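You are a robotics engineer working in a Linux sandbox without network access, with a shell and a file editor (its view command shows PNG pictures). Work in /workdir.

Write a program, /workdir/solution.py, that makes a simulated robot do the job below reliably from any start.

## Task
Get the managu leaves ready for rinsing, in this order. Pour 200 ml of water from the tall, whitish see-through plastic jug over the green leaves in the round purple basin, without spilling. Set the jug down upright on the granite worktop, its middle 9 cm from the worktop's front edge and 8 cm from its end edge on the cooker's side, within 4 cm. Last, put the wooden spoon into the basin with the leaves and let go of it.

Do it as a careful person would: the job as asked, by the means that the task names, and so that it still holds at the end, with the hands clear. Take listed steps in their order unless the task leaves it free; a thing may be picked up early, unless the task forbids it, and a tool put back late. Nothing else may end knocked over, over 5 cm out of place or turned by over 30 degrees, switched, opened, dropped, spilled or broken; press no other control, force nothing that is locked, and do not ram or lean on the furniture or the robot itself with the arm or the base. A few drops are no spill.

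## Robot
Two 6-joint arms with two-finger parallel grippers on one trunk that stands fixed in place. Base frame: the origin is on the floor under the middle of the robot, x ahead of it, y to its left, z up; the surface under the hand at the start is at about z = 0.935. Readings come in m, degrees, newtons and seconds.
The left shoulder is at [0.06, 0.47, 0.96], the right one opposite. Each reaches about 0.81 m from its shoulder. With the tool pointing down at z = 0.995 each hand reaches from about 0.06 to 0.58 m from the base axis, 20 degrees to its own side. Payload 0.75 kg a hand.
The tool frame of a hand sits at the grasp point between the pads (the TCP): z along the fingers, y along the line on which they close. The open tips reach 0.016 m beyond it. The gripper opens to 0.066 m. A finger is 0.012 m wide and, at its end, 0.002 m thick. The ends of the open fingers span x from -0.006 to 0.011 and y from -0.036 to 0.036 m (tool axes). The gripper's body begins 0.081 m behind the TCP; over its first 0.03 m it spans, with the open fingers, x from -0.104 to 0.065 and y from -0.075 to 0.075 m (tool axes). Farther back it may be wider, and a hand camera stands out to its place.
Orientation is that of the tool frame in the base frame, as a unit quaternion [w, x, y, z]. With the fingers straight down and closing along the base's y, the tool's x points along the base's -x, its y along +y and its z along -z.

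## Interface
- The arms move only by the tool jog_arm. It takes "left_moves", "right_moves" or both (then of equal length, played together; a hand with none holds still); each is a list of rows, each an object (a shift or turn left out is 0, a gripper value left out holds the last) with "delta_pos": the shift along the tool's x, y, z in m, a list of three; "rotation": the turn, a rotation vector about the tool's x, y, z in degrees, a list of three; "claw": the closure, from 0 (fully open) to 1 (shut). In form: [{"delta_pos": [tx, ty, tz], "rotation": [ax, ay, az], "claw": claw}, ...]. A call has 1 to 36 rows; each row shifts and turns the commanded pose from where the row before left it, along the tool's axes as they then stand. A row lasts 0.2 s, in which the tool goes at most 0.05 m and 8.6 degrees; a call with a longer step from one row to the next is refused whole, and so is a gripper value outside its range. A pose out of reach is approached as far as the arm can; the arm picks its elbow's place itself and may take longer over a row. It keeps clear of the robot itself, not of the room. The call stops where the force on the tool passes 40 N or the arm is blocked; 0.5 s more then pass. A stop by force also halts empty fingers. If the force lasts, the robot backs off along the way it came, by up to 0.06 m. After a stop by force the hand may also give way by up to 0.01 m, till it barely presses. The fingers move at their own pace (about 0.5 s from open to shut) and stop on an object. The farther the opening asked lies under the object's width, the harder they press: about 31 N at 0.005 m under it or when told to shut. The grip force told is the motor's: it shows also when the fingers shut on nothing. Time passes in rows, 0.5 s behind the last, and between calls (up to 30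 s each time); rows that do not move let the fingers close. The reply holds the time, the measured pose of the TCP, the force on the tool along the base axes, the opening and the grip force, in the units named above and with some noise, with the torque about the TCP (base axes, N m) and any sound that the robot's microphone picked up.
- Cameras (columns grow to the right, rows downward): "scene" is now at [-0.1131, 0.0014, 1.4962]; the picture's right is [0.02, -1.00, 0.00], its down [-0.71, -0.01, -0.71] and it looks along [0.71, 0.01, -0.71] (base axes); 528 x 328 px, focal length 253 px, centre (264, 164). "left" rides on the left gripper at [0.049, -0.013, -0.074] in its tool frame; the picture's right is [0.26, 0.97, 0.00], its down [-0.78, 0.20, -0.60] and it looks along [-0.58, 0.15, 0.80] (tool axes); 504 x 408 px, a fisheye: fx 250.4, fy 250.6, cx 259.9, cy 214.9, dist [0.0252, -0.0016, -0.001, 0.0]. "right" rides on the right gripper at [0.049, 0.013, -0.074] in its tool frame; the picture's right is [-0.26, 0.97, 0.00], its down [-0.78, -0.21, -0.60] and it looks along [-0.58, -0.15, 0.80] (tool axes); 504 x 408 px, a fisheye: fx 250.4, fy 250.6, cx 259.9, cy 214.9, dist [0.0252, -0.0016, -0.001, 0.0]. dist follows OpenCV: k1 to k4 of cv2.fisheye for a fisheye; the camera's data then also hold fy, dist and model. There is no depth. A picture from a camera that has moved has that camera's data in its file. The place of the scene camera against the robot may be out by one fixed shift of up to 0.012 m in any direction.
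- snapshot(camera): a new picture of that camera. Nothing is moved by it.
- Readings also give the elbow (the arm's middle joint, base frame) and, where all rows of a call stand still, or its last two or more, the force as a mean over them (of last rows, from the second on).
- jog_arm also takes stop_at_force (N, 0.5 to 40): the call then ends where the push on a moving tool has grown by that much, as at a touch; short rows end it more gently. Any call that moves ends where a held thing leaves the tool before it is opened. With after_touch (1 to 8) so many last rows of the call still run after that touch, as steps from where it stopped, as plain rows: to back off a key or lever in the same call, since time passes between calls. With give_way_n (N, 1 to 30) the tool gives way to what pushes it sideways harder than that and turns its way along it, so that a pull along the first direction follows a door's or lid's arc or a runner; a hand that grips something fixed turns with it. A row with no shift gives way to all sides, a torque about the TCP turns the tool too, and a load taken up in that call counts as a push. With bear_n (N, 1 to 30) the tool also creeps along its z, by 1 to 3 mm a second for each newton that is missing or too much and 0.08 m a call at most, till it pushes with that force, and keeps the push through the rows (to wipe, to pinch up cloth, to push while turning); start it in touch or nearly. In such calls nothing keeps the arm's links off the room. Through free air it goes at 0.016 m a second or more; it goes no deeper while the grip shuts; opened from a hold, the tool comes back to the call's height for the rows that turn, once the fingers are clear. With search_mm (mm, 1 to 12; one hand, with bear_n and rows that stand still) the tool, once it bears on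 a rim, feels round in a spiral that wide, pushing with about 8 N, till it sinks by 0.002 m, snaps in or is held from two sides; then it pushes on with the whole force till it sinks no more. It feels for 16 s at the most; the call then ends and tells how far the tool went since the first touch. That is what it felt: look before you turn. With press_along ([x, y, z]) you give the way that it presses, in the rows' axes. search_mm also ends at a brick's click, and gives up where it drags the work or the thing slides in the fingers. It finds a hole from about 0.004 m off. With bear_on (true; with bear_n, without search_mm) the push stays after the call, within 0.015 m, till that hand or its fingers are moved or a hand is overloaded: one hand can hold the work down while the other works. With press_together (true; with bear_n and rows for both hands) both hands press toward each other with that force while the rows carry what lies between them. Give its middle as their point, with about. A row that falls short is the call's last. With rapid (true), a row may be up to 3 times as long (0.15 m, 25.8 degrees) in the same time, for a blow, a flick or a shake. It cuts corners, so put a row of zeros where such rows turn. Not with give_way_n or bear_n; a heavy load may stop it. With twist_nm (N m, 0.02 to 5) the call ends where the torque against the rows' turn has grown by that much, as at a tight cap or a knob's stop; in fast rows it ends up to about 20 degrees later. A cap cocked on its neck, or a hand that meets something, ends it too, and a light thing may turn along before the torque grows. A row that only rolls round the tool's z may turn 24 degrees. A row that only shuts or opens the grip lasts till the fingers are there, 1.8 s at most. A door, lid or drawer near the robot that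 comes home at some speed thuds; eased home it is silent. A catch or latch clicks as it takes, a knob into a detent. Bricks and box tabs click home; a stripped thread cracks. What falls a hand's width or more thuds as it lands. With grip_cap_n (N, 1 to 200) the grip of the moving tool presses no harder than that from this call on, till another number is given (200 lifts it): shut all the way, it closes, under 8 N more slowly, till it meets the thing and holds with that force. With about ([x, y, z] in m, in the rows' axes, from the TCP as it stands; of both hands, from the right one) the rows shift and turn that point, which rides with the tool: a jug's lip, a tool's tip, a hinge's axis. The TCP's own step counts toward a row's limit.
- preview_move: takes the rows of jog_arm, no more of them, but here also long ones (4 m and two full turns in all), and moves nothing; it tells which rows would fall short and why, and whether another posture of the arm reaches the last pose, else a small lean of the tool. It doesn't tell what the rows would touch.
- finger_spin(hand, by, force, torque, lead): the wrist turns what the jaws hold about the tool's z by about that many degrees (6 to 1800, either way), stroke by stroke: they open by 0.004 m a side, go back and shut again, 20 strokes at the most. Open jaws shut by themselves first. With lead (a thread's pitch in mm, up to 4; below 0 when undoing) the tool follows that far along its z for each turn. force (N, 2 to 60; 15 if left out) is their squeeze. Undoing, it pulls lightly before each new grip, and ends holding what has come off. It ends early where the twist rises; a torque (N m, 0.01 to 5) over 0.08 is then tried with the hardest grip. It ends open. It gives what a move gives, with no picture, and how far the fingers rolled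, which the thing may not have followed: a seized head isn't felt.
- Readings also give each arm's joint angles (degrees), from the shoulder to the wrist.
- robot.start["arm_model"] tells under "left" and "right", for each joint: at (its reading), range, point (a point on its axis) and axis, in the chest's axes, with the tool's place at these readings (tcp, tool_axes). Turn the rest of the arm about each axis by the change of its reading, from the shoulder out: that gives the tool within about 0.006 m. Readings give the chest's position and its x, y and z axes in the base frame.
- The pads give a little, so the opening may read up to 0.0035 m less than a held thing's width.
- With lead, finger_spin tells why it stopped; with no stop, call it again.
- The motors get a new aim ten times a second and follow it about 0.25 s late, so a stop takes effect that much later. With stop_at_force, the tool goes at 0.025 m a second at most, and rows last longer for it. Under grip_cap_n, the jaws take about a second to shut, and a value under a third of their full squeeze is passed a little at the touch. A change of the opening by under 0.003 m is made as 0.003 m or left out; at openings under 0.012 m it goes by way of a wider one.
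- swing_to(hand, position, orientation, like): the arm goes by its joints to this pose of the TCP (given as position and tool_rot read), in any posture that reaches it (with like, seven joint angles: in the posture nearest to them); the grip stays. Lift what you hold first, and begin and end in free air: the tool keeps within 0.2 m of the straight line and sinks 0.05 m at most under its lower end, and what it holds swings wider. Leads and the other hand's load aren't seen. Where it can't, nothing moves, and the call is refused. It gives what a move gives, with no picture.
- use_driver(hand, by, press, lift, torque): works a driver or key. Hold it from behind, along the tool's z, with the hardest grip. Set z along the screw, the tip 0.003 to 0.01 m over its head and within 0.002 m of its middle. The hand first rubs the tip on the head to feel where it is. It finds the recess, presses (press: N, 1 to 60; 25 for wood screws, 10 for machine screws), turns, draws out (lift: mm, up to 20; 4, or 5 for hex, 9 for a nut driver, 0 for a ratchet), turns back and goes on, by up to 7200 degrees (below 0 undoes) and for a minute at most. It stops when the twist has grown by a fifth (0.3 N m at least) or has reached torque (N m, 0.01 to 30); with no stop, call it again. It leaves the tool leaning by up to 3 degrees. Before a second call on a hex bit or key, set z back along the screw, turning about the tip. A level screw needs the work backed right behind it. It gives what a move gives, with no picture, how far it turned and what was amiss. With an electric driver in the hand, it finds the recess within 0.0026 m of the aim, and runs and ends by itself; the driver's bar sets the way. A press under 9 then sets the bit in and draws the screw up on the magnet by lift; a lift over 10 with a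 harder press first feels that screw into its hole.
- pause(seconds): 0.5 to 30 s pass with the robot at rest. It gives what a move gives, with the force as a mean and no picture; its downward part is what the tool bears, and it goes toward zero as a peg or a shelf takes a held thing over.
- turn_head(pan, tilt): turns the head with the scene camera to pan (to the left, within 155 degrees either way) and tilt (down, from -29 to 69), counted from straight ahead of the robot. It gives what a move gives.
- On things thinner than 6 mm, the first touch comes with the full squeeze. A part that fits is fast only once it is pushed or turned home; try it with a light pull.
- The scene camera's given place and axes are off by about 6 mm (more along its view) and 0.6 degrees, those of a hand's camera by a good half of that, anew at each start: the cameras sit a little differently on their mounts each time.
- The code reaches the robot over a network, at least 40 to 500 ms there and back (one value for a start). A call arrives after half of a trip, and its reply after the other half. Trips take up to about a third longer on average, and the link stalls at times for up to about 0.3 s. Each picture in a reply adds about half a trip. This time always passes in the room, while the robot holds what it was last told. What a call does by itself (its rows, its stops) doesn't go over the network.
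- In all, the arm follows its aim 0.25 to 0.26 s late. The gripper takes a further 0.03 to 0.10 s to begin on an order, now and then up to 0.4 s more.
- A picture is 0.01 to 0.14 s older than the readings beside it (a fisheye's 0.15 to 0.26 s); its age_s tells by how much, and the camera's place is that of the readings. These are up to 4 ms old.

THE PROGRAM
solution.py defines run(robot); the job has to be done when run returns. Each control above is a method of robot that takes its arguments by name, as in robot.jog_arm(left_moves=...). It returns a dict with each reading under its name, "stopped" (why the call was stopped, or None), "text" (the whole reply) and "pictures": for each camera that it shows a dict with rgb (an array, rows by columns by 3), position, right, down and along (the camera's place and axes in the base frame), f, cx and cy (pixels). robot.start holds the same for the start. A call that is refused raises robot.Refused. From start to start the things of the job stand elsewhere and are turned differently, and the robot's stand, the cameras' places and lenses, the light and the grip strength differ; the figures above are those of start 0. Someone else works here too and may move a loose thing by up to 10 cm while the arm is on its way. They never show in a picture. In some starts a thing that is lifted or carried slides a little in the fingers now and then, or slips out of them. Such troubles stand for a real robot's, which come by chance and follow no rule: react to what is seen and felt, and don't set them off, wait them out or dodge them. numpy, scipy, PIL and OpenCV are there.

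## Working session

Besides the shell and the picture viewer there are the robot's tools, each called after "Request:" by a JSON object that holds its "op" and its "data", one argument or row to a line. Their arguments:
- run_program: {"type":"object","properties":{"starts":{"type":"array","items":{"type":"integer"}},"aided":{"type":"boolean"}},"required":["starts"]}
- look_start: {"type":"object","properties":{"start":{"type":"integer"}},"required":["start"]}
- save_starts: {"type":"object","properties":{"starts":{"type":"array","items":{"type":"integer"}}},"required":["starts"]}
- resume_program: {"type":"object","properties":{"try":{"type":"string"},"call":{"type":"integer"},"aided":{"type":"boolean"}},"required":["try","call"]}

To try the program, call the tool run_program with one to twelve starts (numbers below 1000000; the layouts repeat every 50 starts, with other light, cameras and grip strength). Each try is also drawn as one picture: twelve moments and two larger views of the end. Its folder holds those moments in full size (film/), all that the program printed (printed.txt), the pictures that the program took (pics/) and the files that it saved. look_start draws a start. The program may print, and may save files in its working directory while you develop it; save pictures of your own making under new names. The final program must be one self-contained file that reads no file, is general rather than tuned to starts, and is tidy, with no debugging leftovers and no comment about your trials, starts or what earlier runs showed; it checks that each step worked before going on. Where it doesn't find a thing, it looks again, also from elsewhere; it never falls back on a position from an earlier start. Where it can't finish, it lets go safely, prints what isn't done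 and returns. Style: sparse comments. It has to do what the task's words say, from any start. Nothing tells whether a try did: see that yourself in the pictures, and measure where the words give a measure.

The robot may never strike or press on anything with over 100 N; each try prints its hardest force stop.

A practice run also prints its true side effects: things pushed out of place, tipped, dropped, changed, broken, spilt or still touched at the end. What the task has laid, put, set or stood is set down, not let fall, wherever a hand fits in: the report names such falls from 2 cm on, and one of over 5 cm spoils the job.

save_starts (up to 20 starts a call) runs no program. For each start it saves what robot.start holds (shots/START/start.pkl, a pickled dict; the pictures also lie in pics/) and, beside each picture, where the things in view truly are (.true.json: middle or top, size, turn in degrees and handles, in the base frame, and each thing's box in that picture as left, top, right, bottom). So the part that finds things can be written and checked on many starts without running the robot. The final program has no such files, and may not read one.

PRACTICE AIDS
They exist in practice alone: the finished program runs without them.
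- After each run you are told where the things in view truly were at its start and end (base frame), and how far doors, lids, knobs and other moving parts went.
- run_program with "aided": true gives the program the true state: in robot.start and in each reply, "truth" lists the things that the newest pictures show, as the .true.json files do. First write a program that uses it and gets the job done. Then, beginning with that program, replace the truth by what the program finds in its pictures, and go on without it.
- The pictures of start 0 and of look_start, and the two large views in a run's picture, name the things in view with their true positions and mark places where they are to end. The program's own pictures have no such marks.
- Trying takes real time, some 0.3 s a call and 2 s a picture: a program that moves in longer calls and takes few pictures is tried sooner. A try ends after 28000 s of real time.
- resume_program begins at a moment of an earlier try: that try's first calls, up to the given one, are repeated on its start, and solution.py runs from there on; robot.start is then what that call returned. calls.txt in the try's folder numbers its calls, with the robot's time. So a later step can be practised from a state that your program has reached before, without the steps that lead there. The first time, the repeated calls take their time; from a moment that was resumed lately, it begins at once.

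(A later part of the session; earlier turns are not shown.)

```bash
cd /workdir; cat src/e_arm.py src/f_plan.py
```

```text
# ---------------------------------------------------------------- keeping clear

FULL_OPENING = 0.066
FINGER = np.array([[0.016, -0.005, 0.006, 0.003], [-0.008, -0.009, 0.01, 0.014],
                   [-0.032, -0.016, 0.017, 0.034], [-0.062, -0.022, 0.022, 0.04]])
HAND = np.concatenate([grid([-0.035, 0, 0.035], np.linspace(-0.075, 0.075, 7), [-0.081, -0.11]),
                       grid([0.045, 0.068], [-0.03, 0, 0.03], [-0.062, -0.1]),
                       grid([-0.075, -0.105, -0.13], [-0.028, 0, 0.028], [-0.09, -0.125, -0.16]),
                       grid([-0.045, 0, 0.045], [-0.045, 0, 0.045], [-0.14, -0.19, -0.24])])


def claw(opening):
    return {"claw": 1 - opening / FULL_OPENING}


def finger_points(opening, side):
    return np.array([[x, side * (opening / 2 + y), z] for z, *xs, thick in FINGER for x in xs for y in (0, thick)])


def hand_points(opening):
    """Points on the fingers, then on the rest of the hand."""
    return np.concatenate([finger_points(opening, 1), finger_points(opening, -1), HAND])


def ring_gap(points, middle, inner, outer, height):
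    away = np.hypot(points[..., 0] - middle[0], points[..., 1] - middle[1])
    side, above = np.maximum(inner - away, away - outer), points[..., 2] - TOP - height
    return np.where((side > 0) & (above > 0), np.hypot(side, above), np.maximum(side, above))


def without_specks(mask, area):
    _, labels, stats, _ = cv2.connectedComponentsWithStats(mask.astype(np.uint8), connectivity=4)
    return mask & (stats[labels, cv2.CC_STAT_AREA] > area)


def cloud_gap(points, cloud):
    return cKDTree(cloud.reshape(-1, 3)).query(points, distance_upper_bound=0.12)[0] - 0.025


class Room:
    """Where the things of the job are, and how far points are from them and from the other things."""

    LOW_CLUTTER, BACK_CLUTTER, TALL_CLUTTER = 0.085, 0.16, 0.26

    def __init__(self):
        self.corner = self.basin = self.jug = self.spoon = self.free = None
        self.jug_doubt = 0.0

    def basin_gap(self, points):
        return ring_gap(points, self.basin, -1, BASIN_RIM, BASIN_HEIGHT)

    def wall_gap(self, points):
        """To the basin's flaring wall, from either side."""
        x, y, z = np.moveaxis(points - self.basin, -1, 0)
        out, flare, height = np.hypot(x, y) - BASIN_FOOT, BASIN_RIM - BASIN_FOOT - 0.008, BASIN_HEIGHT - 0.008
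        share = np.clip((out * flare + z * height) / (flare ** 2 + height ** 2), 0, 1)
        return np.hypot(out - share * flare, z - share * height) - 0.009

    def in_basin(self, spoon):
        return np.linalg.norm((spoon[:3, 3] - self.basin)[:2]) < 0.085 and spoon[2, 3] < TOP + BASIN_HEIGHT - 0.01

    def jug_gap(self, points):
        points = apply(inv(self.jug), points) + TOP * UP
        parts = [(0, 0.115 + self.jug_doubt)] if self.jug_doubt else [(0, 0.063), (0.06, 0.02), (-0.075, 0.015), (-0.1, 0.015)]
        return np.min([ring_gap(points, (x, 0), -1, r, JUG_HEIGHT) for x, r in parts], 0)

    def kitchen_gap(self, points):
        """To the wall, and to what stands along the back and at the far end of the worktop."""
        x, y, z = np.moveaxis(points - self.corner, -1, 0)
        back = np.maximum(np.maximum(0.32 - x, y + 0.22), z - self.BACK_CLUTTER)
        far = np.maximum(np.maximum(0.25 - x, y + 0.86), z - self.TALL_CLUTTER)
        return np.minimum(np.minimum(back, far), 0.55 - x)

    def gap(self, points):
        """For a hand on its way."""
        gap = np.minimum(self.kitchen_gap(points), points[..., 2] - TOP - self.LOW_CLUTTER)
        return np.min([gap, self.basin_gap(points), self.jug_gap(points)], 0)

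    def gap_without_jug(self, points):
        gap = np.minimum(self.kitchen_gap(points), points[..., 2] - TOP - 0.06)
        return np.minimum(gap, self.basin_gap(points))

    def map_free(self, views):
        """Note how far each place on the worktop is from where something other than the spoon may stand."""
        places = grid(PLAN_X, PLAN_Y, [TOP]).reshape(len(PLAN_X), len(PLAN_Y), 3)
        free = bare_worktop(views) | np.all(np.abs(apply(inv(self.spoon), places)) < [SPOON_LENGTH / 2 + 0.015, 0.035, 0.02], -1)
        free |= (places[..., 0] < self.corner[0] + 0.02) | (self.basin_gap(places) < 0.03)
        free = cv2.morphologyEx(np.uint8(~without_specks(~free, 120)), cv2.MORPH_OPEN, np.ones((13, 13), np.uint8))
        self.free = cv2.distanceTransform(np.uint8(without_specks(free > 0, 2000)), cv2.DIST_L2, 5) * PLAN_STEP

    def low_gap(self, points):
        """For the spoon and the fingers, which may go down to the bare worktop and into the basin."""
        cells = np.nan_to_num((points[..., :2] - [PLAN_X[0], PLAN_Y[0]]) / PLAN_STEP)
        free = self.free[tuple(np.moveaxis(np.clip(cells, 0, np.array(self.free.shape) - 1).astype(int), -1, 0))]
        above = np.minimum(points[..., 2] - TOP - self.LOW_CLUTTER, self.kitchen_gap(points))
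        leaves = ring_gap(points, self.basin, -1, BASIN_FOOT, LEAVES_HEIGHT - 0.02)
        return np.min([np.maximum(above, free - 0.006), self.wall_gap(points), leaves, self.jug_gap(points)], 0)

    def low_hand_gap(self, points):
        """For the points of an arm, of which only the fingers may go into the basin."""
        gap, fingers = self.low_gap(points), 8 * len(FINGER)
        gap[..., :fingers] *= 2
        gap[..., fingers:] = np.minimum(gap, self.basin_gap(points))[..., fingers:]
        return gap


# ---------------------------------------------------------------- an arm

class Arm:
    def __init__(self, robot, side, room):
        self.robot, self.side, self.room, self.partner = robot, side, room, None
        self.note(robot.start)
        self.home, self.poor_eyes = self.q, []
        self.calibration = Calibration(side, self.told, View(robot.start["pictures"][side]).told)

    def note(self, reply):
        w, *xyz = reply[self.side + "_tool_rot"]
        self.told = pose(reply[self.side + "_position"], Rotation.from_quat([*xyz, w]).as_matrix())
        self.q = inverse(self.side, self.told)
        self.opening = reply[self.side + "_opening"]
        self.force = np.array(reply[self.side + "_ft_force"])
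        return reply.get("stopped")

    @property
    def tool(self):
        return self.calibration.tool(self.q)

    def jog(self, rows, **options):
        return self.note(self.robot.jog_arm(**{self.side + "_moves": rows}, **options))

    def grip(self, opening):
        self.jog([claw(opening)] * 3)

    def follow(self, path, step=0.035, turn=7.0, rest=0):
        """Go along these joint readings."""
        path = np.concatenate([[self.q], path])
        if not np.abs(np.diff(path, axis=0)).max() < 90:
            raise Trouble(f"the {self.side} hand cannot reach that far")
        path = np.concatenate([np.linspace(path[:-1], path[1:], 4, endpoint=False, axis=1).reshape(-1, 6), path[-1:]])
        T = forward(self.side, path)
        cost = np.max([np.linalg.norm(np.diff(T[:, :3, 3], axis=0), axis=1) / step,
                       np.linalg.norm(rotvec(T[1:, :3, :3] @ np.swapaxes(T[:-1, :3, :3], 1, 2)), axis=1) / turn,
                       np.abs(np.diff(path, axis=0)).max(1) / (2 * turn)], 0)
        way = np.concatenate([[0], np.cumsum(cost + 1e-9)])
        count = int(way[-1]) + 1 + 2 * (way[-1] > 2)
        speed = np.minimum(np.minimum(np.arange(1, count + 1), np.arange(count, 0, -1)), 3)
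        marks = np.cumsum(speed) / speed.sum() * way[-1]
        poses = forward(self.side, np.stack([np.interp(marks, way, joint) for joint in path.T], -1))
        parts = np.array_split(np.arange(count), 1 + (count - 1) // (34 - rest))
        for part in parts:
            steps = inv(np.concatenate([[T[0] if part[0] == 0 else poses[part[0] - 1]], poses[part[:-1]]])) @ poses[part]
            rows = [{"delta_pos": S[:3, 3].tolist(), "rotation": rotvec(S[:3, :3]).tolist()} for S in steps]
            stopped = self.jog(rows + [{}] * rest * (part is parts[-1]))
            if stopped:
                raise Trouble(f"the {self.side} hand was stopped: {stopped}")
        if np.linalg.norm((self.told - T[-1])[:3, 3]) > 0.05:
            raise Trouble(f"the {self.side} hand did not get to its place")

    def line(self, *poses):
        """Joint readings along straight lines from here through these poses."""
        return self.calibration.readings(np.concatenate([between(A, B) for A, B in zip((self.tool,) + poses, poses)]))

    def move(self, *poses, **pace):
        self.follow(self.line(*poses), **pace)

    def settle(self, T, near=0.0015, tries=3):
        """The joints are soft: go on asking for what is missing."""
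        for _ in range(tries):
            error = inv(T) @ self.tool
            if np.linalg.norm(error[:3, 3]) < near and np.linalg.norm(rotvec(error[:3, :3])) < near * 600:
                break
            self.move(T, step=0.008, turn=2)

    def press_down(self, rows, force):
        self.jog(rows, bear_n=force, press_along=(-self.tool[2, :3]).tolist())

    def body(self, q, opening=FULL_OPENING):
        """Points on the hand and round the forearm."""
        _, elbow, wrist = links(self.side, q)
        forearm = [np.linspace(elbow, wrist, 6, axis=-2) + 0.045 * way for way in np.concatenate([np.eye(3), -np.eye(3)])]
        return np.concatenate([apply(self.calibration.tool(q), hand_points(opening))] + forearm, -2)

    def free_air(self, points):
        return np.minimum(self.room.gap(points), cloud_gap(points, self.partner.body(self.partner.q)))

    def clearance(self, q, gap=None, opening=FULL_OPENING):
        """The least distance of the hand and the forearm from things, for each set of joint readings."""
        batches = np.array_split(q.reshape(-1, 6), 1 + q.size // 6000)
        return np.concatenate([(gap or self.free_air)(self.body(b, opening)).min(-1) for b in batches]).reshape(q.shape[:-1])

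    def ease(self, poses, gap, opening=FULL_OPENING, ample=15):
        """For each path of tool poses, its room to the joints' ends and to things: 1 is ample, under 0 is none."""
        q = self.calibration.readings(poses)
        ease = np.array(joint_margin(q).min(-1) / ample - 2 * np.any(np.abs(np.diff(q, axis=-2)) > 90, (-1, -2)))
        ease[ease > 0] = np.minimum(ease[ease > 0], self.clearance(q[ease > 0], gap, opening).min(-1) / 0.025)
        return np.minimum(ease, 1)

    def route(self, goal, clearance=None, margin=0.03):
        """A way through free air to these joint readings, or None."""
        clearance = clearance or self.clearance
        need = min(margin, clearance(np.array([self.q, goal])).min() - 0.003)
        chance = np.random.default_rng(0)
        t = np.linspace(0, 1, 13)[1:, None]
        for spread in (0, 0.25, 0.5, 1, 1.5, 2):
            count = 80 if spread else 1
            detour = spread * ([0, -12, -12, 0, 0, 0] + chance.normal(size=(count, 1, 6)) * [8, 8, 10, 12, 12, 0])
            vias = self.q + chance.uniform(0, 0.3, (count, 2, 1)) * [[1], [-1]] * (goal - self.q) + [[0], [1]] * (goal - self.q)
            stops = np.concatenate([np.tile(self.q, (count, 1, 1)), vias + detour, np.tile(goal, (count, 1, 1))], 1)
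            paths = (stops[:, :-1, None] + t * np.diff(stops, axis=1)[:, :, None]).reshape(count, -1, 6)
            paths = paths[joint_margin(paths).min(1) > min(3, joint_margin(self.q) - 1)]
            if len(paths):
                gaps = clearance(paths).min(1)
                if gaps.max() >= need:
                    return paths[np.argmax(np.minimum(gaps, 2 * margin))]

    def travel(self, goal, clearance=None, check=None, **pace):
        """Go through free air to these joint readings; check is called every few centimetres."""
        path = self.route(goal, clearance)
        if path is None:
            raise Trouble(f"there is no free way for the {self.side} hand")
        length = np.cumsum(np.linalg.norm(np.diff(self.body(path), axis=0), axis=-1).max(1))
        for part in np.split(path, np.unique(np.searchsorted(length[:-1], np.arange(0.1, length[-1] - 0.03, 0.1)) + 1)) if check else [path]:
            self.follow(part, **pace)
            if check:
                check()

    def hooded(self, view):
        """The view in its true place, without what the fingers hide."""
        tool = self.calibration.place(view).T @ inv(self.calibration.seat())
        view.hide([apply(tool, finger_points(self.opening, side)) for side in (1, -1)])
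        return view

    def look(self, calibrate=False):
        view = self.hooded(View(self.robot.snapshot(camera=self.side)["pictures"][self.side]))
        if calibrate:
            self.calibration.add(view)
        return view

    def viewpoints(self, target, eyes, above=(12, 26)):
        """Joint readings that put the camera at one of the eyes, with the target above the fingers."""
        turns = np.array([rz(roll) @ rx(-angle) for roll in range(0, 360, 20) for angle in above])
        cameras = pose(eyes[:, None], frame(target - eyes, np.array([0.6, 0.8, 0]))[:, None] @ turns).reshape(-1, 4, 4)
        q = self.calibration.readings(cameras @ inv(self.calibration.seat()))
        q = q[joint_margin(q) > 10]
        return q[self.clearance(q) > 0.04]

    def watch(self, points, eyes, avoid=None):
        """Go where the camera, at one of the eyes and rather a high one, has all these points in sight."""
        lens = self.hooded(View(self.robot.start["pictures"][self.side]))
        spare = cv2.distanceTransform(lens.seen, cv2.DIST_L2, 5)
        q = self.viewpoints(points.mean(0), eyes, (10, 20, 26, 32))
        if avoid is not None:
            q = q[cloud_gap(self.body(q), avoid).min(-1) > 0.02]
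        cameras = self.calibration.tool(q) @ self.calibration.seat()
        sight = np.minimum(lens.sample(spare, lens.project(apply(lens.T @ inv(cameras), points))), 20)
        worth = sight.min(1) + 2 * sight.mean(1) + np.minimum(joint_margin(q), 20) / 2 - np.abs(q - self.q).sum(1) / 60
        worth -= 30 * sum(np.linalg.norm(cameras[:, :3, 3] - eye, axis=1) < 0.05 for eye in self.poor_eyes)
        self.visit(q[np.argsort(-worth - 60 * cameras[:, 2, 3])])

    def unseen(self, what):
        """The trouble of not seeing something; the next look is to be from elsewhere."""
        self.poor_eyes.append((self.tool @ self.calibration.seat())[:3, 3])
        return Trouble(f"{what} is not seen")

    def visit(self, choices):
        """Go to the first of these joint readings to which there is a free way."""
        goal = next((q for q in choices[:10] if self.clearance(q) > 0.03 and self.route(q) is not None), None)
        if goal is None:
            raise Trouble(f"the {self.side} hand finds no place to look from")
        self.travel(goal, rest=3)

    def survey(self, target, eyes, count):
        """Pictures of the target with the wrist bent in ways as different as may be."""
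        q = self.viewpoints(target, eyes)
        for _ in range(count):
            used = np.array(self.calibration.joints + [self.home])
            fresh = np.linalg.norm((q[:, None] - used) * [2, 1, 1, 1, 1.3, 0.5], axis=-1).min(1)
            self.visit(q[np.argsort(np.abs(q - self.q).max(1) * 0.15 - np.minimum(fresh, 70))])
            yield self.look(calibrate=True)


# ---------------------------------------------------------------- planning

JUG_POINTS = np.concatenate([ring(jug_radius(z), z, np.arange(0, 360, 20.0)) for z in np.arange(0, 0.2, 0.035)]
                            + [rim_points(np.arange(0, 360, 20.0)), handle_line(8) - [0.006, 0, 0]])
SPOON_POINTS = np.concatenate([grid(np.linspace(-0.15, 0.15, 21), [0], [-SPOON_AXIS]), grid([0.09, 0.12], [-0.024, 0.024], [0])])
HANDLE_OPENING, RIM_OPENING, SPOON_OPENING = 0.038, 0.036, 0.032
HOVER, STAND_OFF, LAST_TILT = 0.025, 0.08, 88
LIFT = 0.025 * UP


def backed(T, by):
    return T @ pose(np.multiply.outer(by, -UP))


def coming_in(T, by=STAND_OFF):
    """The poses on the last stretch to each pose T."""
    return backed(T[..., None, :, :], np.array([by, by / 2, 0]))


def handle_grip(lean):
    """In the jug's frame: one finger between handle and wall, pointing along the wall and down by lean."""
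    z = rx(-lean)[:, 1]
    return pose(np.array([-0.106, 0, 0.16]) + 0.003 * z, frame(z, -UP))


def rim_grip(angle, lean, flip):
    depth = JUG_HEIGHT - 0.012
    wall = pose(ring(jug_radius(depth) - JUG_WALL / 2, depth, 0.0)[0], ry(np.degrees(JUG_FLARE)))
    return pose(np.zeros(3), rz(angle)) @ wall @ pose(np.zeros(3), rx(180 + lean) @ rz(90 + flip))


def spoon_grips():
    """Grips across the spoon's handle, in its frame, with the tips at the worktop, and how well each is liked."""
    along, lean, roll, flip = grid(np.arange(-0.11, 0.04, 0.02), range(-50, 51, 10), range(-28, 29, 14), (0, 180)).T
    R = rx(roll) @ ry(180 - lean) @ rz(flip)
    tips = np.stack([along, 0 * along, 0.004 * np.abs(np.sin(np.radians(lean))) - SPOON_AXIS], -1)
    return pose(tips - 0.016 * R[..., 2], R), 1 - (lean / 120) ** 2 - 12 * (along - 0.02) ** 2 - (np.abs(roll) / 37) ** 1.5


def pouring(spot, bearing, tilt):
    """The jug on its way from upright beside the basin to pouring, with its lip over spot."""
    back = np.interp(tilt, [0, 30, 50, 65], [0.125, 0.08, 0.035, 0])
    height = np.interp(tilt, [0, 30, 50, 65], [JUG_HEIGHT + HOVER, 0.225, 0.205, 0.185])
    lip = spot - np.multiply.outer(back, heading(bearing)) + np.multiply.outer(height, UP)
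    return pose(lip, rz(bearing) @ ry(tilt)) @ pose(-LIP)


def lying(basin, bearing, roll):
    """The spoon with its bowl on the leaves and its handle on the basin's rim."""
    run, rise = 0.21, BASIN_HEIGHT - LEAVES_HEIGHT
    R = rz(bearing) @ ry(np.degrees(np.arctan2(rise, run))) @ rx(roll)
    rim = basin - (BASIN_RIM - 0.01) * heading(bearing) + (BASIN_HEIGHT + SPOON_AXIS) * UP
    return pose(rim + (np.hypot(run, rise) + 0.015 - SPOON_LENGTH / 2) * R[..., 0], R)


def jug_ease(room, jugs):
    points = apply(jugs, JUG_POINTS)
    return np.minimum(room.basin_gap(points), room.kitchen_gap(points)).min((-1, -2)) / 0.02


def plan_pour(arm, room, grip):
    """The ease of the best way to pour with this grip, the spot under the lip, and the bearing."""
    best = (-9, None, None)
    for bearing, short, aside in itertools.product(range(-140, -59, 8), (0.035, 0.06), (0, 0.02, 0.04)):
        spot = room.basin - short * heading(bearing) - aside * heading(bearing + 90)
        jugs = pouring(spot, bearing, np.linspace(0, LAST_TILT, 12))
        ease = min(arm.ease(jugs @ grip, room.gap_without_jug, 0.02), jug_ease(room, jugs))
        ease *= 1 - abs(bearing + 100) / 300 - 6 * (short - 0.035 + aside)
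        best = max(best, (ease, spot, bearing), key=lambda plan: plan[0])
    return best


def taking_ease(arm, room, jugs, grip):
    """The ease of coming to standing jugs with this grip and of lifting them."""
    T = jugs @ grip
    way = np.concatenate([coming_in(T), shifted(T, UP * 0.04)[..., None, :, :]], -3)
    return arm.ease(way, room.gap_without_jug, HANDLE_OPENING)


def plan_carry(arm, room, start, ends, grip):
    """The ease of the best way to carry the jug from start to one of the ends, and its poses.

    Where the wrist would pass through straight, the hand rises or dips its fingers on the way."""
    t = (1 - np.cos(np.linspace(0, np.pi, 25)[:, None])) / 2
    swerve, rise, dip, delay = grid((0, 0.05), (0, 0.03, 0.06, 0.1, 0.15), range(0, 25, 6), (0.6, 1, 2, 3, 5)).T[..., None, None]
    arch = np.minimum(1.3 * np.sin(np.pi * t ** delay), 1)
    best, held = (-np.inf, None, None), start @ grip
    at_start = min(arm.ease(held[None], room.gap_without_jug, 0.02, 8), jug_ease(room, start[None]))
    for end in sorted(ends, key=lambda end: -np.trace(end[:3, :3] @ start[:3, :3].T)):
        if best[0] > 0.85:
            break
        outward = unit(((start[:3, 3] + end[:3, 3]) / 2 - room.basin) * [1, 1, 0])
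        turn = rotvec(end[:3, :3] @ start[:3, :3].T)
        hands = pose(start[:3, 3] + t * (end - start)[:3, 3] + arch * (swerve * outward + rise * UP), rot(t * turn) @ start[:3, :3]) @ grip
        hands[..., :3, :3] = hands[..., :3, :3] @ ry((arch * dip)[..., 0])
        ease = np.minimum(arm.ease(hands, room.gap_without_jug, 0.02, 8), jug_ease(room, hands @ inv(grip)))
        worth = ease - np.abs(ease) * (swerve + 2 * rise + 0.015 * dip + 0.001 * abs(turn[2])).ravel()
        best = max(best, (worth.max(), ease[np.argmax(worth)], hands[np.argmax(worth)]), key=lambda plan: plan[0])
    return best[1] - min(at_start - 0.2, 0), best[2] @ inv(grip)


def plan_turn(arm, room, places, worth):
    """A grip on the rim and a way to shift the jug to one of the places; worth rates jugs that stand there."""
    yaw = azimuth(room.jug[:3, 0])
    choices = grid(range(len(places)), np.arange(-190, 191, 10))
    t = np.linspace(0, 1, 13)
    lines = room.jug[:3, 3] + t[:, None] * (places[choices[:, 0].astype(int), None] - room.jug[:3, 3])
    paths = pose(lines + HOVER * UP, rz(yaw + t * choices[:, 1:]))
    spare = max(1 - jug_ease(room, room.jug[None]), 0)
    value = np.minimum(worth(shifted(paths[:, -1], -HOVER * UP)), jug_ease(room, paths) + spare)
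    value -= np.abs(choices[:, 1]) / 600 + np.linalg.norm(lines[:, -1] - lines[:, 0], axis=1) / 2
    angle, lean, flip = grid([a for a in range(45, 316, 15) if abs(a - 180) > 20], range(-45, 46, 15), (0, 180)).T
    grips = rim_grip(angle, lean, flip)
    fit = arm.ease(coming_in(room.jug @ grips, 0.06), lambda points: room.gap(points[..., 8 * len(FINGER):, :]))
    fit = np.minimum(fit, 1 - (lean / 70) ** 2)
    grips, fit = grips[fit > 0.2], fit[fit > 0.2]
    best = (0, None, None)
    for k in np.argsort(-value)[:60]:
        if value[k] <= best[0] or not len(grips):
            break
        way = np.concatenate([paths[k] @ grips[:, None], coming_in(shifted(paths[k, -1], -HOVER * UP) @ grips, 0.06)], 1)
        ease = value[k] * np.maximum(np.minimum(arm.ease(way, room.gap_without_jug, 0.02), fit), 0) ** 0.5
        best = max(best, (ease.max(), grips[np.argmax(ease)], paths[k]), key=lambda plan: plan[0])
    return best


def reaching_ease(arm, room, T):
    """The ease of coming down to these poses along the fingers, and of rising from them."""
    way = np.concatenate([coming_in(T, 0.055), shifted(T, LIFT)[..., None, :, :]], -3)
    ease = np.full(T.shape[:-2], -1.0)
    steep = T[..., 2, 2] < -0.6
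    ease[steep] = arm.ease(way[steep], room.low_hand_gap, SPOON_OPENING)
    return ease


def laying_ease(arm, room, grips):
    """For each grip on the spoon, the ease of the best way to lay it into the basin, and the spoon's pose there."""
    bearing, roll = grid(range(0, 360, 12), range(-45, 46, 15)).T
    spoons = lying(room.basin, bearing, roll)
    handle_end = apply(spoons, heading(180) * SPOON_LENGTH / 2)
    liking = np.minimum(np.minimum(room.kitchen_gap(handle_end), room.jug_gap(handle_end)) / 0.03, 1 - (roll / 70) ** 2)
    liking *= 1 - np.abs(wrap(bearing - azimuth(room.spoon[:3, 0]))) / 900
    ease = reaching_ease(arm, room, spoons @ grips[:, None]) * np.maximum(liking, 0)
    return ease.max(1), spoons[np.argmax(ease, 1)]


def picking_ease(arm, room, spoon, grips):
    """The fingertips are to be over the worktop."""
    T = spoon @ grips
    return np.minimum(reaching_ease(arm, room, T), (backed(T, -0.016)[..., 0, 3] - room.corner[0] - 0.015) / 0.015)


def aloft(arm, spoon, height, pull, level):
    """The spoon raised to this height, drawn toward the shoulder, and levelled to this share."""
    x = spoon[:3, 0]
    turned = pose(spoon[:3, 3], rot(level * np.degrees(np.arcsin(x[2])) * heading(azimuth(x) + 90)) @ spoon[:3, :3])
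    inward = unit((shoulder(arm.side) - spoon[:3, 3]) * [1, 1, 0])
    return shifted(turned, max(TOP + height - apply(turned, SPOON_POINTS)[:, 2].min(), 0) * UP + pull * inward)


def plan_spoon_way(arm, room, start, end, grip):
    """The ease of the best low way to carry the spoon from start to end, over the worktop, and its joint readings."""
    choices = grid((0.03, 0.08, 0.136, 0.16), (0, 0.05, 0.1), (0, 0.05, 0.1), (0, 1))
    stops = np.array([[start, aloft(arm, start, h, a, k), aloft(arm, end, h, b, k), end] for h, a, b, k in choices])
    stops = arm.calibration.readings(stops @ grip)
    t, chance = np.linspace(0, 1, 17)[1:, None], np.random.default_rng(0)
    wanted = np.interp(np.arange(48), [0, 12, 35, 47], [0.01, 0.02, 0.02, 0.01])
    spare = np.maximum(0.008 - room.wall_gap(apply(np.array([start, end]), SPOON_POINTS)).min(1), 0)
    spare = np.interp(np.arange(48), [0, 12, 35, 47], [spare[0], 0, 0, spare[1]])
    for _ in range(5):
        paths = (stops[:, :-1, None] + t * np.diff(stops, axis=1)[:, :, None]).reshape(len(stops), -1, 6)
        ease = np.minimum(joint_margin(paths).min(1) / 6, 1)
        free = ease > 0
        spoons = arm.calibration.tool(paths[free]) @ inv(grip)
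        points = apply(spoons, SPOON_POINTS)
        gap = np.min([room.low_gap(points).min(-1) + spare, points[..., 2].min(-1) - TOP, spoons[..., 0, 3] - room.corner[0] - 0.025,
                      arm.clearance(paths[free], room.low_hand_gap, 0.012)], 0)
        ease[free] = np.minimum(ease[free], (gap / wanted).min(1))
        worth = np.where(free, ease, -9) - np.nan_to_num(np.abs(np.diff(stops, axis=1)).sum((1, 2))) / 2000
        worth[free] -= 8 * spoons[..., 2, 3].max(1)
        order = np.argsort(-worth)
        if ease[order[0]] < -1.5:
            break
        stops = np.repeat(stops[order[:3]], 16, 0)
        stops[:, 1:3] += chance.normal(size=(48, 2, 6)) * 0.15 * (np.arange(48) % 16)[:, None, None]
    return ease[order[0]], paths[order[0]]


def plan_spoon(arm, room):
    """A grip on the spoon, and a better place on the worktop if it cannot go into the basin from where it lies."""
    grips, liking = spoon_grips()
    picking = picking_ease(arm, room, room.spoon, grips) * liking
    laying, ends = laying_ease(arm, room, grips)
    laying *= liking
    direct = np.minimum(picking, laying) * (1 + 0.2 * np.maximum(picking, laying))
    plans = [(1.5 * direct[k], grips[k], ends[k], False) for k in np.argsort(-direct)[:8]]
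    if direct.max() < 0.55:
        first, second = np.argsort(-picking)[:80], np.argsort(-laying)[:80]
        for x, y, turn in grid(np.arange(0.06, 0.23, 0.04), np.arange(-0.09, 0.1, 0.03), (-30, -15, 0, 15, 30, 165, 180, 195)):
            spoon = pose([room.corner[0] + x, min(room.spoon[1, 3], room.basin[1] - 0.2) + y, TOP + SPOON_AXIS], rz(turn))
            points = apply(spoon, SPOON_POINTS)
            if min(room.low_gap(points).min(), room.basin_gap(points).min()) > 0.025 and (turn < 90 or x > 0.08):
                there = np.minimum(picking[first], picking_ease(arm, room, spoon, grips[first]))
                onward = np.minimum(laying[second], picking_ease(arm, room, spoon, grips[second]) * liking[second])
                worth = min(there.max(), onward.max()) * (1 + 0.2 * max(there.max(), onward.max()))
                worth *= 1 - abs(wrap(turn - azimuth(room.spoon[:3, 0]))) / 900 - 1.5 * max(0.14 - x, 0) - 0.1 * abs(y)
                plans.append((worth, grips[first[np.argmax(there)]], spoon, True))
    for worth, grip, end, on_worktop in sorted(plans, key=lambda plan: -plan[0])[:30]:
        if worth > 0.08 and plan_spoon_way(arm, room, shifted(room.spoon, LIFT), shifted(end, LIFT), grip)[0] > 0.3:
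            return grip, end if on_worktop else None
    return None, None
```

```bash
cd /workdir; cat src/c_jug.py src/d_find.py
```

```text
# ---------------------------------------------------------------- fitting shapes to edges

class Edges:
    """Points on a model's edges with their tangents and the way to the darker side."""

    def __init__(self, points, tangents, outward, keep=slice(None)):
        self.points, self.tangents, self.outward = (np.broadcast_to(a, points.shape)[keep] for a in (points, tangents, outward))

    def __add__(self, other):
        return Edges(*(np.concatenate([getattr(self, k), getattr(other, k)]) for k in ("points", "tangents", "outward")))

    def pixels(self, view, T):
        px = view.project(apply(T, self.points))
        along = unit(view.project(apply(T, self.points + 1e-3 * self.tangents)) - px)
        across = along[..., ::-1] * [1, -1]
        out = view.project(apply(T, self.points + 1e-3 * self.outward)) - px
        return px, across * np.sign(np.sum(across * out, -1, keepdims=True))


def edge_score(view, image, px, across, cap):
    """How well a picture falls off across these edge points, each counting for 1 at most."""
    fall = view.sample(image, px - 1.5 * across) - view.sample(image, px + 1.5 * across)
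    return (np.tanh(fall / cap) * view.inside(px)).sum(-1)


def find_edges(view, image, px, across, reach):
    """Offsets to the three steepest falls near each edge point, and their heights; in a colour image any change counts."""
    steps = np.arange(-reach - 2, reach + 2.01, 0.5)
    along = across[:, None, ::-1] * [1, -1]
    line = px[:, None] + steps[:, None] * across[:, None]
    profile = np.mean([view.sample(image, line + a * along) for a in (-1.2, 0, 1.2)], 0)
    fall = -gaussian_filter1d(profile, 1.2, axis=1, order=1, mode="nearest") * 6
    if image.ndim == 3:
        fall = np.sqrt(np.mean(fall ** 2, -1))
    before, peak, after = fall[:, 1:-3], fall[:, 2:-2], fall[:, 3:-1]
    offsets = steps[2:-2] + 0.5 * np.clip(0.5 * (before - after) / np.minimum(before - 2 * peak + after, -1e-6), -1, 1)
    heights = np.maximum(peak, 0) * (peak >= before) * (peak > after) * view.inside(px)[:, None]
    best = np.argsort(-heights)[:, :3]
    return np.take_along_axis(offsets, best, 1), np.take_along_axis(heights, best, 1)


def agree(J, offsets, strength, prior, reach, starts):
    """The change that puts most points, which move by J, on one of their edges, and their distances from these."""
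    u = np.random.default_rng(0).normal(size=(starts, len(J)))
    u *= np.linspace(0, 0.5 * reach, starts)[:, None] / np.maximum((u @ J).std(1, keepdims=True), 0.3 * reach)
    for tolerance in np.maximum(reach * np.array([0.4, 0.25, 0.15, 0.1, 0]), 0.6):
        near = 1 / (1 + ((offsets - (u @ J)[..., None]) / tolerance) ** 2)
        weight = strength * near
        weight *= (weight == weight.max(-1, keepdims=True)) / 0.7 ** 2
        normal = (J * weight.sum(-1)[:, None]) @ J.T + np.eye(len(J))
        u = np.linalg.solve(normal, ((weight * offsets).sum(-1) @ J.T + prior)[..., None])[..., 0]
    misses = np.abs(offsets - (u @ J)[..., None])
    best = np.argmax((strength / (1 + (misses / 0.7) ** 2)).max(-1).sum(1) - 0.5 * ((u - prior) ** 2).sum(1))
    return u[best], misses[best]


def fit_edges(model, x, spread, reaches, starts=1):
    """Fit x so that the edges of model(x) lie on the pictures' edges.

    model(x) lists (view, image, full contrast, edges, function of x that gives the edges' places).
    Returns x and, for each entry, the share of its points in sight that found their edge."""
    prior = x = np.array(x, float)
    for reach in reaches:
        J, offsets, strength, counts = [], [], [], []
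        for view, image, contrast, edges, places in model(x):
            px, across = edges.pixels(view, np.eye(4))
            found, heights = find_edges(view, image, px, across, reach)
            J.append([((view.project(places(x + 1e-3 * e)) - px) * across).sum(1) / 1e-3 for e in np.diag(spread)])
            offsets.append(found)
            strength.append(np.clip(heights / contrast - 0.2, 0, 1) * np.sqrt(heights / (heights[:, :1] + 1e-9)))
            counts.append(max(view.inside(px).sum(), 0.7 * len(px), 12))
        change, misses = agree(np.hstack(J), np.vstack(offsets), np.vstack(strength), (prior - x) / spread, reach, starts)
        x = x + change * spread
    hits = np.split(np.any((misses < 1.2) & (np.vstack(strength) > 0.2), 1), np.cumsum([len(found) for found in offsets])[:-1])
    return x, [h.sum() / count for h, count in zip(hits, counts)]


def rigid(view, image, contrast, edges, placing, x):
    """An entry for fit_edges: edges that move with the pose placing(x)."""
    T = placing(x)
    now = Edges(apply(T, edges.points), edges.tangents @ T[:3, :3].T, edges.outward @ T[:3, :3].T)
    return view, image, contrast, now, lambda y: apply(placing(y), edges.points)


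# ---------------------------------------------------------------- the jug: origin under its axis, x toward the spout

JUG_HEIGHT, JUG_FOOT, JUG_FLARE, JUG_WALL, JUG_FLOOR = 0.210, 0.0521, 0.0455, 0.002, 0.003
SPOUT, SPOUT_WIDTH, SPOUT_ROOT, SHORE_DROP = 0.0155, 17.7, 0.188, 0.0105
LIP = np.array([0.0772, 0.0, JUG_HEIGHT])
JUG_MIDDLE = np.array([-0.012, 0.0, 0.0])
HANDLE = np.array([[-0.1005, 0.05], [-0.1018, 0.11], [-0.103, 0.165], [-0.099, 0.179], [-0.087, 0.186], [-0.066, 0.186]])
HANDLE_HALF = np.array([0.0045, 0.0105])


def jug_radius(z):
    return JUG_FOOT + JUG_FLARE * z


def rim_points(angles):
    return ring(jug_radius(JUG_HEIGHT) + SPOUT * np.exp(-(wrap(angles) / SPOUT_WIDTH) ** 2), JUG_HEIGHT, angles)


def body_edges(eye, spout=True):
    """The jug's outline as seen from eye, in the jug's frame."""
    def facing(angles):
        return heading(angles) @ eye - jug_radius(eye[2])

    a = np.arange(-180.0, 180.0, 5.0)
    rim = rim_points(a) if spout else ring(jug_radius(JUG_HEIGHT), JUG_HEIGHT, a)
    tangents = unit(np.roll(rim, -1, 0) - np.roll(rim, 1, 0))
    edges = Edges(rim, tangents, heading(a), (facing(a) < 0) == (eye[2] > JUG_HEIGHT))
    a = np.arange(0.0, 360.0, 8.0)
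    edges += Edges(ring(JUG_FOOT - 0.0012, 0.002, a), heading(a + 90), heading(a), facing(a) > 0.03)
    reach = np.hypot(*eye[:2])
    if reach > jug_radius(eye[2]) + 0.01:
        for side in (-1, 1):
            angle = azimuth(eye) + side * np.degrees(np.arccos(jug_radius(eye[2]) / reach))
            z = np.arange(0.012, 0.16 if spout and abs(wrap(angle)) < 35 else 0.2, 0.008)
            edges += Edges(ring(jug_radius(z), z, angle), UP + JUG_FLARE * heading(angle), heading(angle))
    return edges


def off_body(eye, points, gap=0.004):
    """Whether the lines of sight through these points miss the jug's body."""
    line = eye + np.linspace(0.3, 2.0, 70)[:, None, None] * (points - eye)
    within = (line[..., 2] > -gap) & (line[..., 2] < JUG_HEIGHT + gap)
    return ~np.any(within & (np.hypot(line[..., 0], line[..., 1]) < jug_radius(line[..., 2]) + gap), 0)


def handle_line(count):
    length = np.concatenate([[0], np.cumsum(np.linalg.norm(np.diff(HANDLE, axis=0), axis=1))])
    s = np.linspace(0, length[-1], count)
    return np.stack([np.interp(s, length, HANDLE[:, 0]), 0 * s, np.interp(s, length, HANDLE[:, 1])], -1)


def handle_edges(eye):
    line = handle_line(24)
    tangents = unit(np.gradient(line, axis=0))
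    thin, wide = np.cross(tangents, [0, 1, 0]), np.array([0.0, 1.0, 0.0])
    across = unit(np.cross(tangents, line - eye))
    corner = thin * HANDLE_HALF[0] * np.tanh(3 * (across * thin).sum(1, keepdims=True))
    corner += wide * HANDLE_HALF[1] * np.tanh(3 * across[:, 1:2])
    left, right = (Edges(line + s * corner, tangents, s * across, off_body(eye, line + s * corner)) for s in (1, -1))
    return left + right


def jug_edges(eye):
    return body_edges(eye) + handle_edges(eye)


def round_edges(eye):
    return body_edges(eye, spout=False)


def standing(x):
    return pose([x[0], x[1], TOP], rz(x[2]))


def water_volume(T, level):
    """Millilitres in the jug at pose T when the surface is at that height."""
    dz = 0.0005
    z = np.arange(JUG_FLOOR + dz / 2, JUG_HEIGHT, dz)
    r = jug_radius(z) - JUG_WALL
    u = np.clip((T[2, 3] + z * T[2, 2] - level) / (r * max(np.hypot(T[2, 0], T[2, 1]), 1e-3)), -1, 1)
    return 1e6 * dz * np.sum(r * r * (np.arccos(u) - u * np.sqrt(1 - u * u)))


def water_level(T, volume):
    levels = T[2, 3] + np.linspace(-0.06, 0.14, 101)
    volumes = np.array([water_volume(T, level) for level in levels])
    return np.interp(volume, volumes + 1e-6 * np.arange(len(levels)), levels)


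def fit_standing(views, T, outline=jug_edges):
    """Place and turn of the jug on the worktop, and the share of its outline that was seen."""
    def placing(y):
        return nudged(standing(y), [0, 0, y[3], y[4], y[5], 0])

    def model(y):
        return [rigid(v, v.white, 30, outline(apply(inv(placing(y)), v.eye)), placing, y) for v in views]

    x, shares = fit_edges(model, [*T[:2, 3], azimuth(T[:3, 0]), 0, 0, 0], np.array([0.02, 0.02, 10, 0.001, 0.2, 0.2]), (6, 4, 3, 2))
    return placing(x), shares


def refit_standing(view, T):
    """The standing jug's pose in one picture if it is about at T, and the share of its outline that shows."""
    def placing(y):
        return nudged(T, [*y, 0, 0, 0])

    def model(y):
        return [rigid(view, view.soft, 25, body_edges(apply(inv(placing(y)), view.eye)), placing, y)]

    x, shares = fit_edges(model, np.zeros(3), np.array([0.02, 0.02, 0.002]), (8, 4, 2), 32)
    return placing(x), shares[0]


def fit_held(view, T):
    """The pose of the jug in the air, from its outline, and the share of that which was seen."""
    def placing(y):
        return T @ pose(UP * 0.15) @ nudged(np.eye(4), y) @ pose(-UP * 0.15)

    def model(y):
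        return [rigid(view, view.soft, 25, body_edges(apply(inv(placing(y)), view.eye)), placing, y)]

    x, shares = fit_edges(model, np.zeros(6), np.repeat([0.004, 1.5], 3), (8, 5, 3, 2), 32)
    return placing(x), shares[0]


def find_held(view, T):
    """Poses at which the jug may hang by its handle, about at T, each with the share of its outline that shows."""
    yield fit_held(view, T)
    hinge = pose([-0.106, 0, 0.16])
    changes = grid(np.arange(-0.008, 0.009, 0.004), [0], np.arange(-0.024, 0.009, 0.004), [0], range(-6, 13, 3), range(-21, 22, 3))
    jugs = T @ hinge @ pose(changes[:, :3], rz(changes[:, 5]) @ ry(changes[:, 4])) @ inv(hinge)
    px, across = body_edges(apply(inv(T), view.eye)).pixels(view, jugs)
    score = edge_score(view, view.white, px, across * leeway(view, T[:3, 3]), 20)
    yield from sorted((fit_held(view, jugs[k]) for k in np.argsort(-score)[:36:6]), key=lambda fit: -fit[1])


def capacity(T):
    """The millilitres that the jug keeps at this pose; the water leaves it at the root of the spout."""
    return water_volume(T, apply(T, ring(jug_radius(SPOUT_ROOT) - JUG_WALL, SPOUT_ROOT, np.arange(-30, 31, 5.0)))[:, 2].min())


def tilt_to_keep(volume):
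    tilts = np.arange(88.0, 40.0, -1.5)
    return np.interp(volume, [capacity(pose(np.zeros(3), ry(tilt))) for tilt in tilts], tilts)


def shoreline(T, level):
    """Where the water's surface meets the floor and the wall of the tilted jug, in its frame: left, right, chord."""
    up, depth = T[2, :3], level - T[2, 3]
    slope = np.hypot(*up[:2])
    tip = (depth + (JUG_FOOT - JUG_WALL) * slope) / max(up[2] - JUG_FLARE * slope, 1e-3)
    z = JUG_FLOOR + (np.clip(tip, 0.02, 0.15) - JUG_FLOOR) * np.sin(np.linspace(0, 1.5, 28))
    r = jug_radius(z) - JUG_WALL
    half = np.degrees(np.arccos(np.clip((up[2] * z - depth) / (r * slope), -0.995, 0.9995)))
    left, right = (ring(r, z, azimuth(-up) + side * half) for side in (1, -1))
    return left, right, np.linspace(left[0], right[0], 16)


def shore_points(T, level):
    return np.concatenate([line[2:-1] for line in shoreline(T, level)])


def water_edges(T, level):
    tangents = unit(np.concatenate([np.gradient(line, axis=0)[2:-1] for line in shoreline(T, level)])) @ T[:3, :3].T
    points = apply(T, shore_points(T, level))
    across = np.cross(tangents, UP)
    return Edges(points, tangents, across * np.sign(np.sum(across * (points - points.mean(0)), 1, keepdims=True)))


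def read_water(view, T, volumes):
    """The tilted jug's pose and the millilitres in it, from a picture into its mouth, and how much of both showed."""
    levels = [water_level(T, volume) - SHORE_DROP * T[2, 2] for volume in volumes]
    level = max(levels, key=lambda h: edge_score(view, view.tint, *water_edges(T, h).pixels(view, np.eye(4)), 25))

    def placing(y):
        return T @ pose(LIP * [0, 0, 1]) @ nudged(np.eye(4), y) @ pose(-LIP * [0, 0, 1])

    def plumbed(y):
        return pose(apply(placing(y), UP * 0.1), rot([*y[6:8], 0]) @ placing(y)[:3, :3]) @ pose(-UP * 0.1)

    def model(y):
        return [rigid(view, view.soft, 25, body_edges(apply(inv(placing(y)), view.eye)), placing, y),
                (view, view.tint, 15, water_edges(placing(y), y[8]), lambda z: apply(placing(z), shore_points(plumbed(z), z[8])))]

    x, shares = fit_edges(model, [0] * 8 + [level], np.array([0.005] * 3 + [2.0] * 3 + [0.5] * 2 + [0.01]), (5, 3, 2, 2), 32)
    return placing(x), water_volume(plumbed(x), x[8] + SHORE_DROP * T[2, 2]), min(shares[0] + 0.1, shares[1])


# ---------------------------------------------------------------- finding things

BASIN_RIM, BASIN_FOOT, BASIN_HEIGHT, LEAVES_HEIGHT = 0.139, 0.103, 0.116, 0.04
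SPOON_LENGTH, SPOON_AXIS = 0.299, 0.006
PLAN_STEP = 0.002
PLAN_X, PLAN_Y = np.arange(0.08, 0.9, PLAN_STEP), np.arange(-0.65, 0.65, PLAN_STEP)


def leeway(view, place):
    """How much wider than usual to look across an edge, to allow for a few millimetres at this place."""
    return max(1.0, 0.003 * view.focal[0] / np.linalg.norm(view.eye - place - 0.1 * UP))


def search_round(view, image, contrast, outline, xs, ys):
    """The best place for a round thing with this outline, and the share of the outline that shows there."""
    best = (None, -1.0)
    places = grid(xs, ys, [TOP])
    away = np.linalg.norm((view.eye - places)[:, :2], axis=1)
    for band in np.unique(np.round(away / 0.04)):
        part = places[np.round(away / 0.04) == band]
        edges = outline(np.array([0.04 * band + 1e-3, 0, view.eye[2] - TOP]))
        px, across = edges.pixels(view, pose(part, rz(azimuth(view.eye - part))))
        score = edge_score(view, image, px, across * leeway(view, part[0]), contrast) / len(edges.points)
        if score.max() > best[1]:
            best = part[np.argmax(score), :2], score.max()
    return best


def basin_edges(eye):
    a = np.arange(0.0, 360.0, 5.0)
    facing = heading(a) @ eye - BASIN_FOOT - (BASIN_RIM - BASIN_FOOT) * eye[2] / BASIN_HEIGHT
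    return (Edges(ring(BASIN_RIM, BASIN_HEIGHT - 0.002, a), heading(a + 90), heading(a), facing < 0)
            + Edges(ring(BASIN_FOOT, 0.003, a), heading(a + 90), heading(a), facing > 0.03))


def find_basin(view):
    """The middle of the purple basin's foot, or None."""
    place, share = search_round(view, view.purple, 20, basin_edges, np.arange(0.2, 0.8, 0.008), np.arange(-0.4, 0.4, 0.008))
    if share < 0.25:
        return None

    def placing(y):
        return standing([*y, 0])

    def model(y):
        return [rigid(view, view.purple, 25, basin_edges(apply(inv(placing(y)), view.eye)), placing, y)]

    return placing(fit_edges(model, place, np.array([0.02, 0.02]), (4, 3, 2))[0])[:3, 3]


def spot_jug(view, near=(0.48, 0.23), within=0.32):
    """The middle of the jug's foot, from its body's outline alone, or None."""
    span = np.arange(-within, within, 0.005)
    place, share = search_round(view, view.white, 20, round_edges, near[0] + span, near[1] + span)
    return np.append(place, TOP) if share > 0.3 else None


def evidence(view, T, outline):
    """How many points of this outline of the jug show, less those that fail to."""
    px, across = outline(apply(inv(T), view.eye)).pixels(view, T)
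    return edge_score(view, view.white, px, across * leeway(view, T[:3, 3]), 20) - 0.35 * view.inside(px).sum()


def find_jug(views, near):
    """The standing jug's pose from those pictures that agree with the newest, and how many more are needed."""
    place = spot_jug(views[-1], near, 0.13)
    views = [v for v in views if place is not None and evidence(v, pose(place), round_edges) > 0]
    if not views:
        return None, 1
    turns = pose(fit_standing(views, pose(place), round_edges)[0][:3, 3], rz(np.arange(0.0, 360.0, 4.0)))
    T, shares = fit_standing(views, max(turns, key=lambda T: sum(evidence(v, T, jug_edges) for v in views)))
    return T, max(3 - sum(share > 0.45 for share in shares), int(sum(evidence(v, T, handle_edges) for v in views) < 20))


def granite_map(views):
    """From 0 to 1, how speckled each place of the plan looks in the picture that shows it best."""
    granite = 0
    for view in views:
        flat, seen = view.plan(PLAN_X, PLAN_Y)
        grey = np.log(flat.astype(np.float32).mean(-1) + 25)
        grain = cv2.cornerMinEigenVal(grey - cv2.GaussianBlur(grey, (0, 0), 3), 5)
        colour = cv2.blur(flat, (5, 5)).astype(float) + 1
        grain = np.sqrt(np.maximum(grain, 0)) * (colour.min(-1) > 0.62 * colour.max(-1))
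        granite = np.maximum(granite, seen * np.clip(grain / np.percentile(grain[seen], 92), 0, 1))
    return granite


def bare_worktop(views, fresh=4):
    """The places of the plan where one of the newest pictures shows the same speckles as another picture."""
    grains = []
    for view in views[::-1]:
        flat, seen = view.plan(PLAN_X, PLAN_Y)
        grey = np.log(flat.astype(np.float32).mean(-1) + 25)
        grain = np.clip(cv2.GaussianBlur(grey, (0, 0), 0.7) - cv2.GaussianBlur(grey, (0, 0), 2), -0.08, 0.08) * seen
        grains.append(grain / np.sqrt(cv2.blur(grain ** 2, (7, 7)) + 1e-4))
    return np.max([cv2.blur(a * b, (9, 9)) for k, a in enumerate(grains[:fresh]) for b in grains[k + 1:]], 0) > 0.55


def find_corner(views):
    """Where the speckled granite ends at the front and on the left, or None."""
    total, band = cv2.integral(granite_map(views)), 12
    i, j = np.meshgrid(np.arange(band, 250), np.arange(len(PLAN_Y) - 300, len(PLAN_Y) - 3 * band), indexing="ij")

    def mean(i0, i1, j0, j1):
        return (total[i1, j1] - total[i0, j1] - total[i1, j0] + total[i0, j0]) / ((i1 - i0) * (j1 - j0))

    front = mean(i, i + band, j - 200, j) - mean(i - band, i, j - 200, j + band)
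    end = mean(i, i + 60, j - band, j) - mean(i - band, i + 60, j, j + band)
    beyond = mean(i, i + 40, j, j + 3 * band)
    k = np.unravel_index(np.argmax(2 * front + end - beyond), i.shape)
    return np.array([PLAN_X[i[k]], PLAN_Y[j[k]], TOP]) if min(front[k], end[k]) > 0.1 else None


def spoon_mask(points):
    """For points in the spoon's frame, which has x toward the bowl: 1 within its outline, -1 just outside, else 0."""
    x, y = points[..., 0], np.abs(points[..., 1])
    half = np.maximum(0.0055, 0.024 * np.sqrt(np.maximum(1 - ((x - 0.1065) / 0.043) ** 2, 0)))
    depth = np.minimum(half - y, SPOON_LENGTH / 2 - np.abs(x))
    return np.tanh(depth / 0.001) * (depth > -0.008)


SPOON_PATCH = grid(np.arange(-0.156, 0.16, 0.006), np.arange(-0.03, 0.031, 0.0025), [0])
SPOON_PATCH = SPOON_PATCH[spoon_mask(SPOON_PATCH) != 0]


def wood_at(view, points, corner):
    """From -1 to 1, how wooden these points look; 0 where they are hidden or not seen against the worktop."""
    px, rays = view.project(points), points - view.eye
    behind = view.eye + rays * (view.eye[2] - TOP) / np.maximum(-rays[..., 2:], 1e-3)
    on_worktop = (corner[0] < behind[..., 0]) & (behind[..., 0] < corner[0] + 0.55) & (behind[..., 1] < corner[1])
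    return view.sample(view.wood, px) * (view.inside(px) & on_worktop)


def spoon_score(views, spoons, corner):
    return sum(wood_at(view, apply(spoons, SPOON_PATCH), corner) for view in views) @ spoon_mask(SPOON_PATCH) / len(SPOON_PATCH)


def fit_spoon(views, corner, spoon, spread, hinge=np.zeros(3)):
    """The spoon's pose that suits the pictures best, with about this spread of its shifts and turns about the hinge."""
    def placing(x):
        return spoon @ pose(hinge + x[..., :3], rot(x[..., 3:])) @ pose(-hinge)

    chance, x, ways = np.random.default_rng(0), np.zeros(6), np.diag(spread)
    for _ in range(14):
        tries = x + chance.normal(size=(120, len(ways))) @ ways
        score = spoon_score(views, placing(tries), corner) - np.abs(tries) @ [0.8, 0.3, 0.3, 0, 0.0005, 0.0005]
        best = tries[np.argsort(-score)[:16]]
        x, ways = best.mean(0), (best - x) / 4
    return placing(x)


def shows_spoon(view, corner, spoon):
    points = SPOON_PATCH[spoon_mask(SPOON_PATCH) > 0.9]
    wood = wood_at(view, apply(spoon, points), corner)
    parts = [wood[(wood != 0) & (np.abs(points[:, 0] - x) < 0.025)] for x in np.arange(-0.125, 0.13, 0.05)]
    shares = [np.mean(part > 0) for part in parts if len(part) > 8]
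    return len(shares) > 1 and np.mean(shares) > 0.7


def lies_flat(spoon):
    return np.abs(spoon[2, 3] - TOP - SPOON_AXIS) + np.abs(spoon[2, 0]) * SPOON_LENGTH / 2 < 0.014


def find_spoon(views, corner):
    """The pose of the wooden spoon in pictures from several places, or None."""
    heights = np.arange(SPOON_AXIS, 0.14, 0.008)
    places = np.stack(np.meshgrid(PLAN_X[::2], PLAN_Y[::2], TOP + heights), -1).reshape(-1, 3)
    places = places[wood_at(views[-1], places, corner) > 0]
    places = places[sum(wood_at(view, places, corner) for view in views) > 0.4 * len(views)]
    if len(places) < 30:
        return None
    a, b = np.random.default_rng(0).choice(places, (2, 4000))
    lines = pose((a + b) / 2, rz(azimuth(b - a)) @ ry(np.degrees(np.arcsin(unit(a - b)[:, 2]))))
    axis = np.multiply.outer(np.arange(-0.18, 0.18, 0.006), heading(0))
    length = sum(wood_at(view, apply(lines, axis), corner) + 1 for view in views).sum(1)
    spoons = (lines[np.argsort(-length)[:40:5], None, None] @ pose(axis[:, None], rz(np.array([0, 180])))).reshape(-1, 4, 4)
    spoon = fit_spoon(views, corner, spoons[np.argmax(spoon_score(views, spoons, corner))], [0.015, 0.006, 0.008, 0, 5, 3])
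    if lies_flat(spoon):
        spoon = pose([*spoon[:2, 3], TOP + SPOON_AXIS], rz(azimuth(spoon[:3, 0])))
        spoon = fit_spoon(views[-1:], corner, spoon, [0.01, 0.004, 0, 0, 0, 2])
    shown = [shows_spoon(view, corner, spoon) for view in views]
    return spoon if shown[-1] and sum(shown) >= 2 else None


def wood_in_basin(view, basin):
    """The area of wood that shows through the basin's mouth."""
    places = grid(*[np.arange(-0.12, 0.12, PLAN_STEP)] * 2, [BASIN_HEIGHT])
    px = view.project(basin + places[np.hypot(places[:, 0], places[:, 1]) < 0.12])
    return PLAN_STEP ** 2 * np.sum((view.sample(view.wood, px) > 0) & view.inside(px))
```

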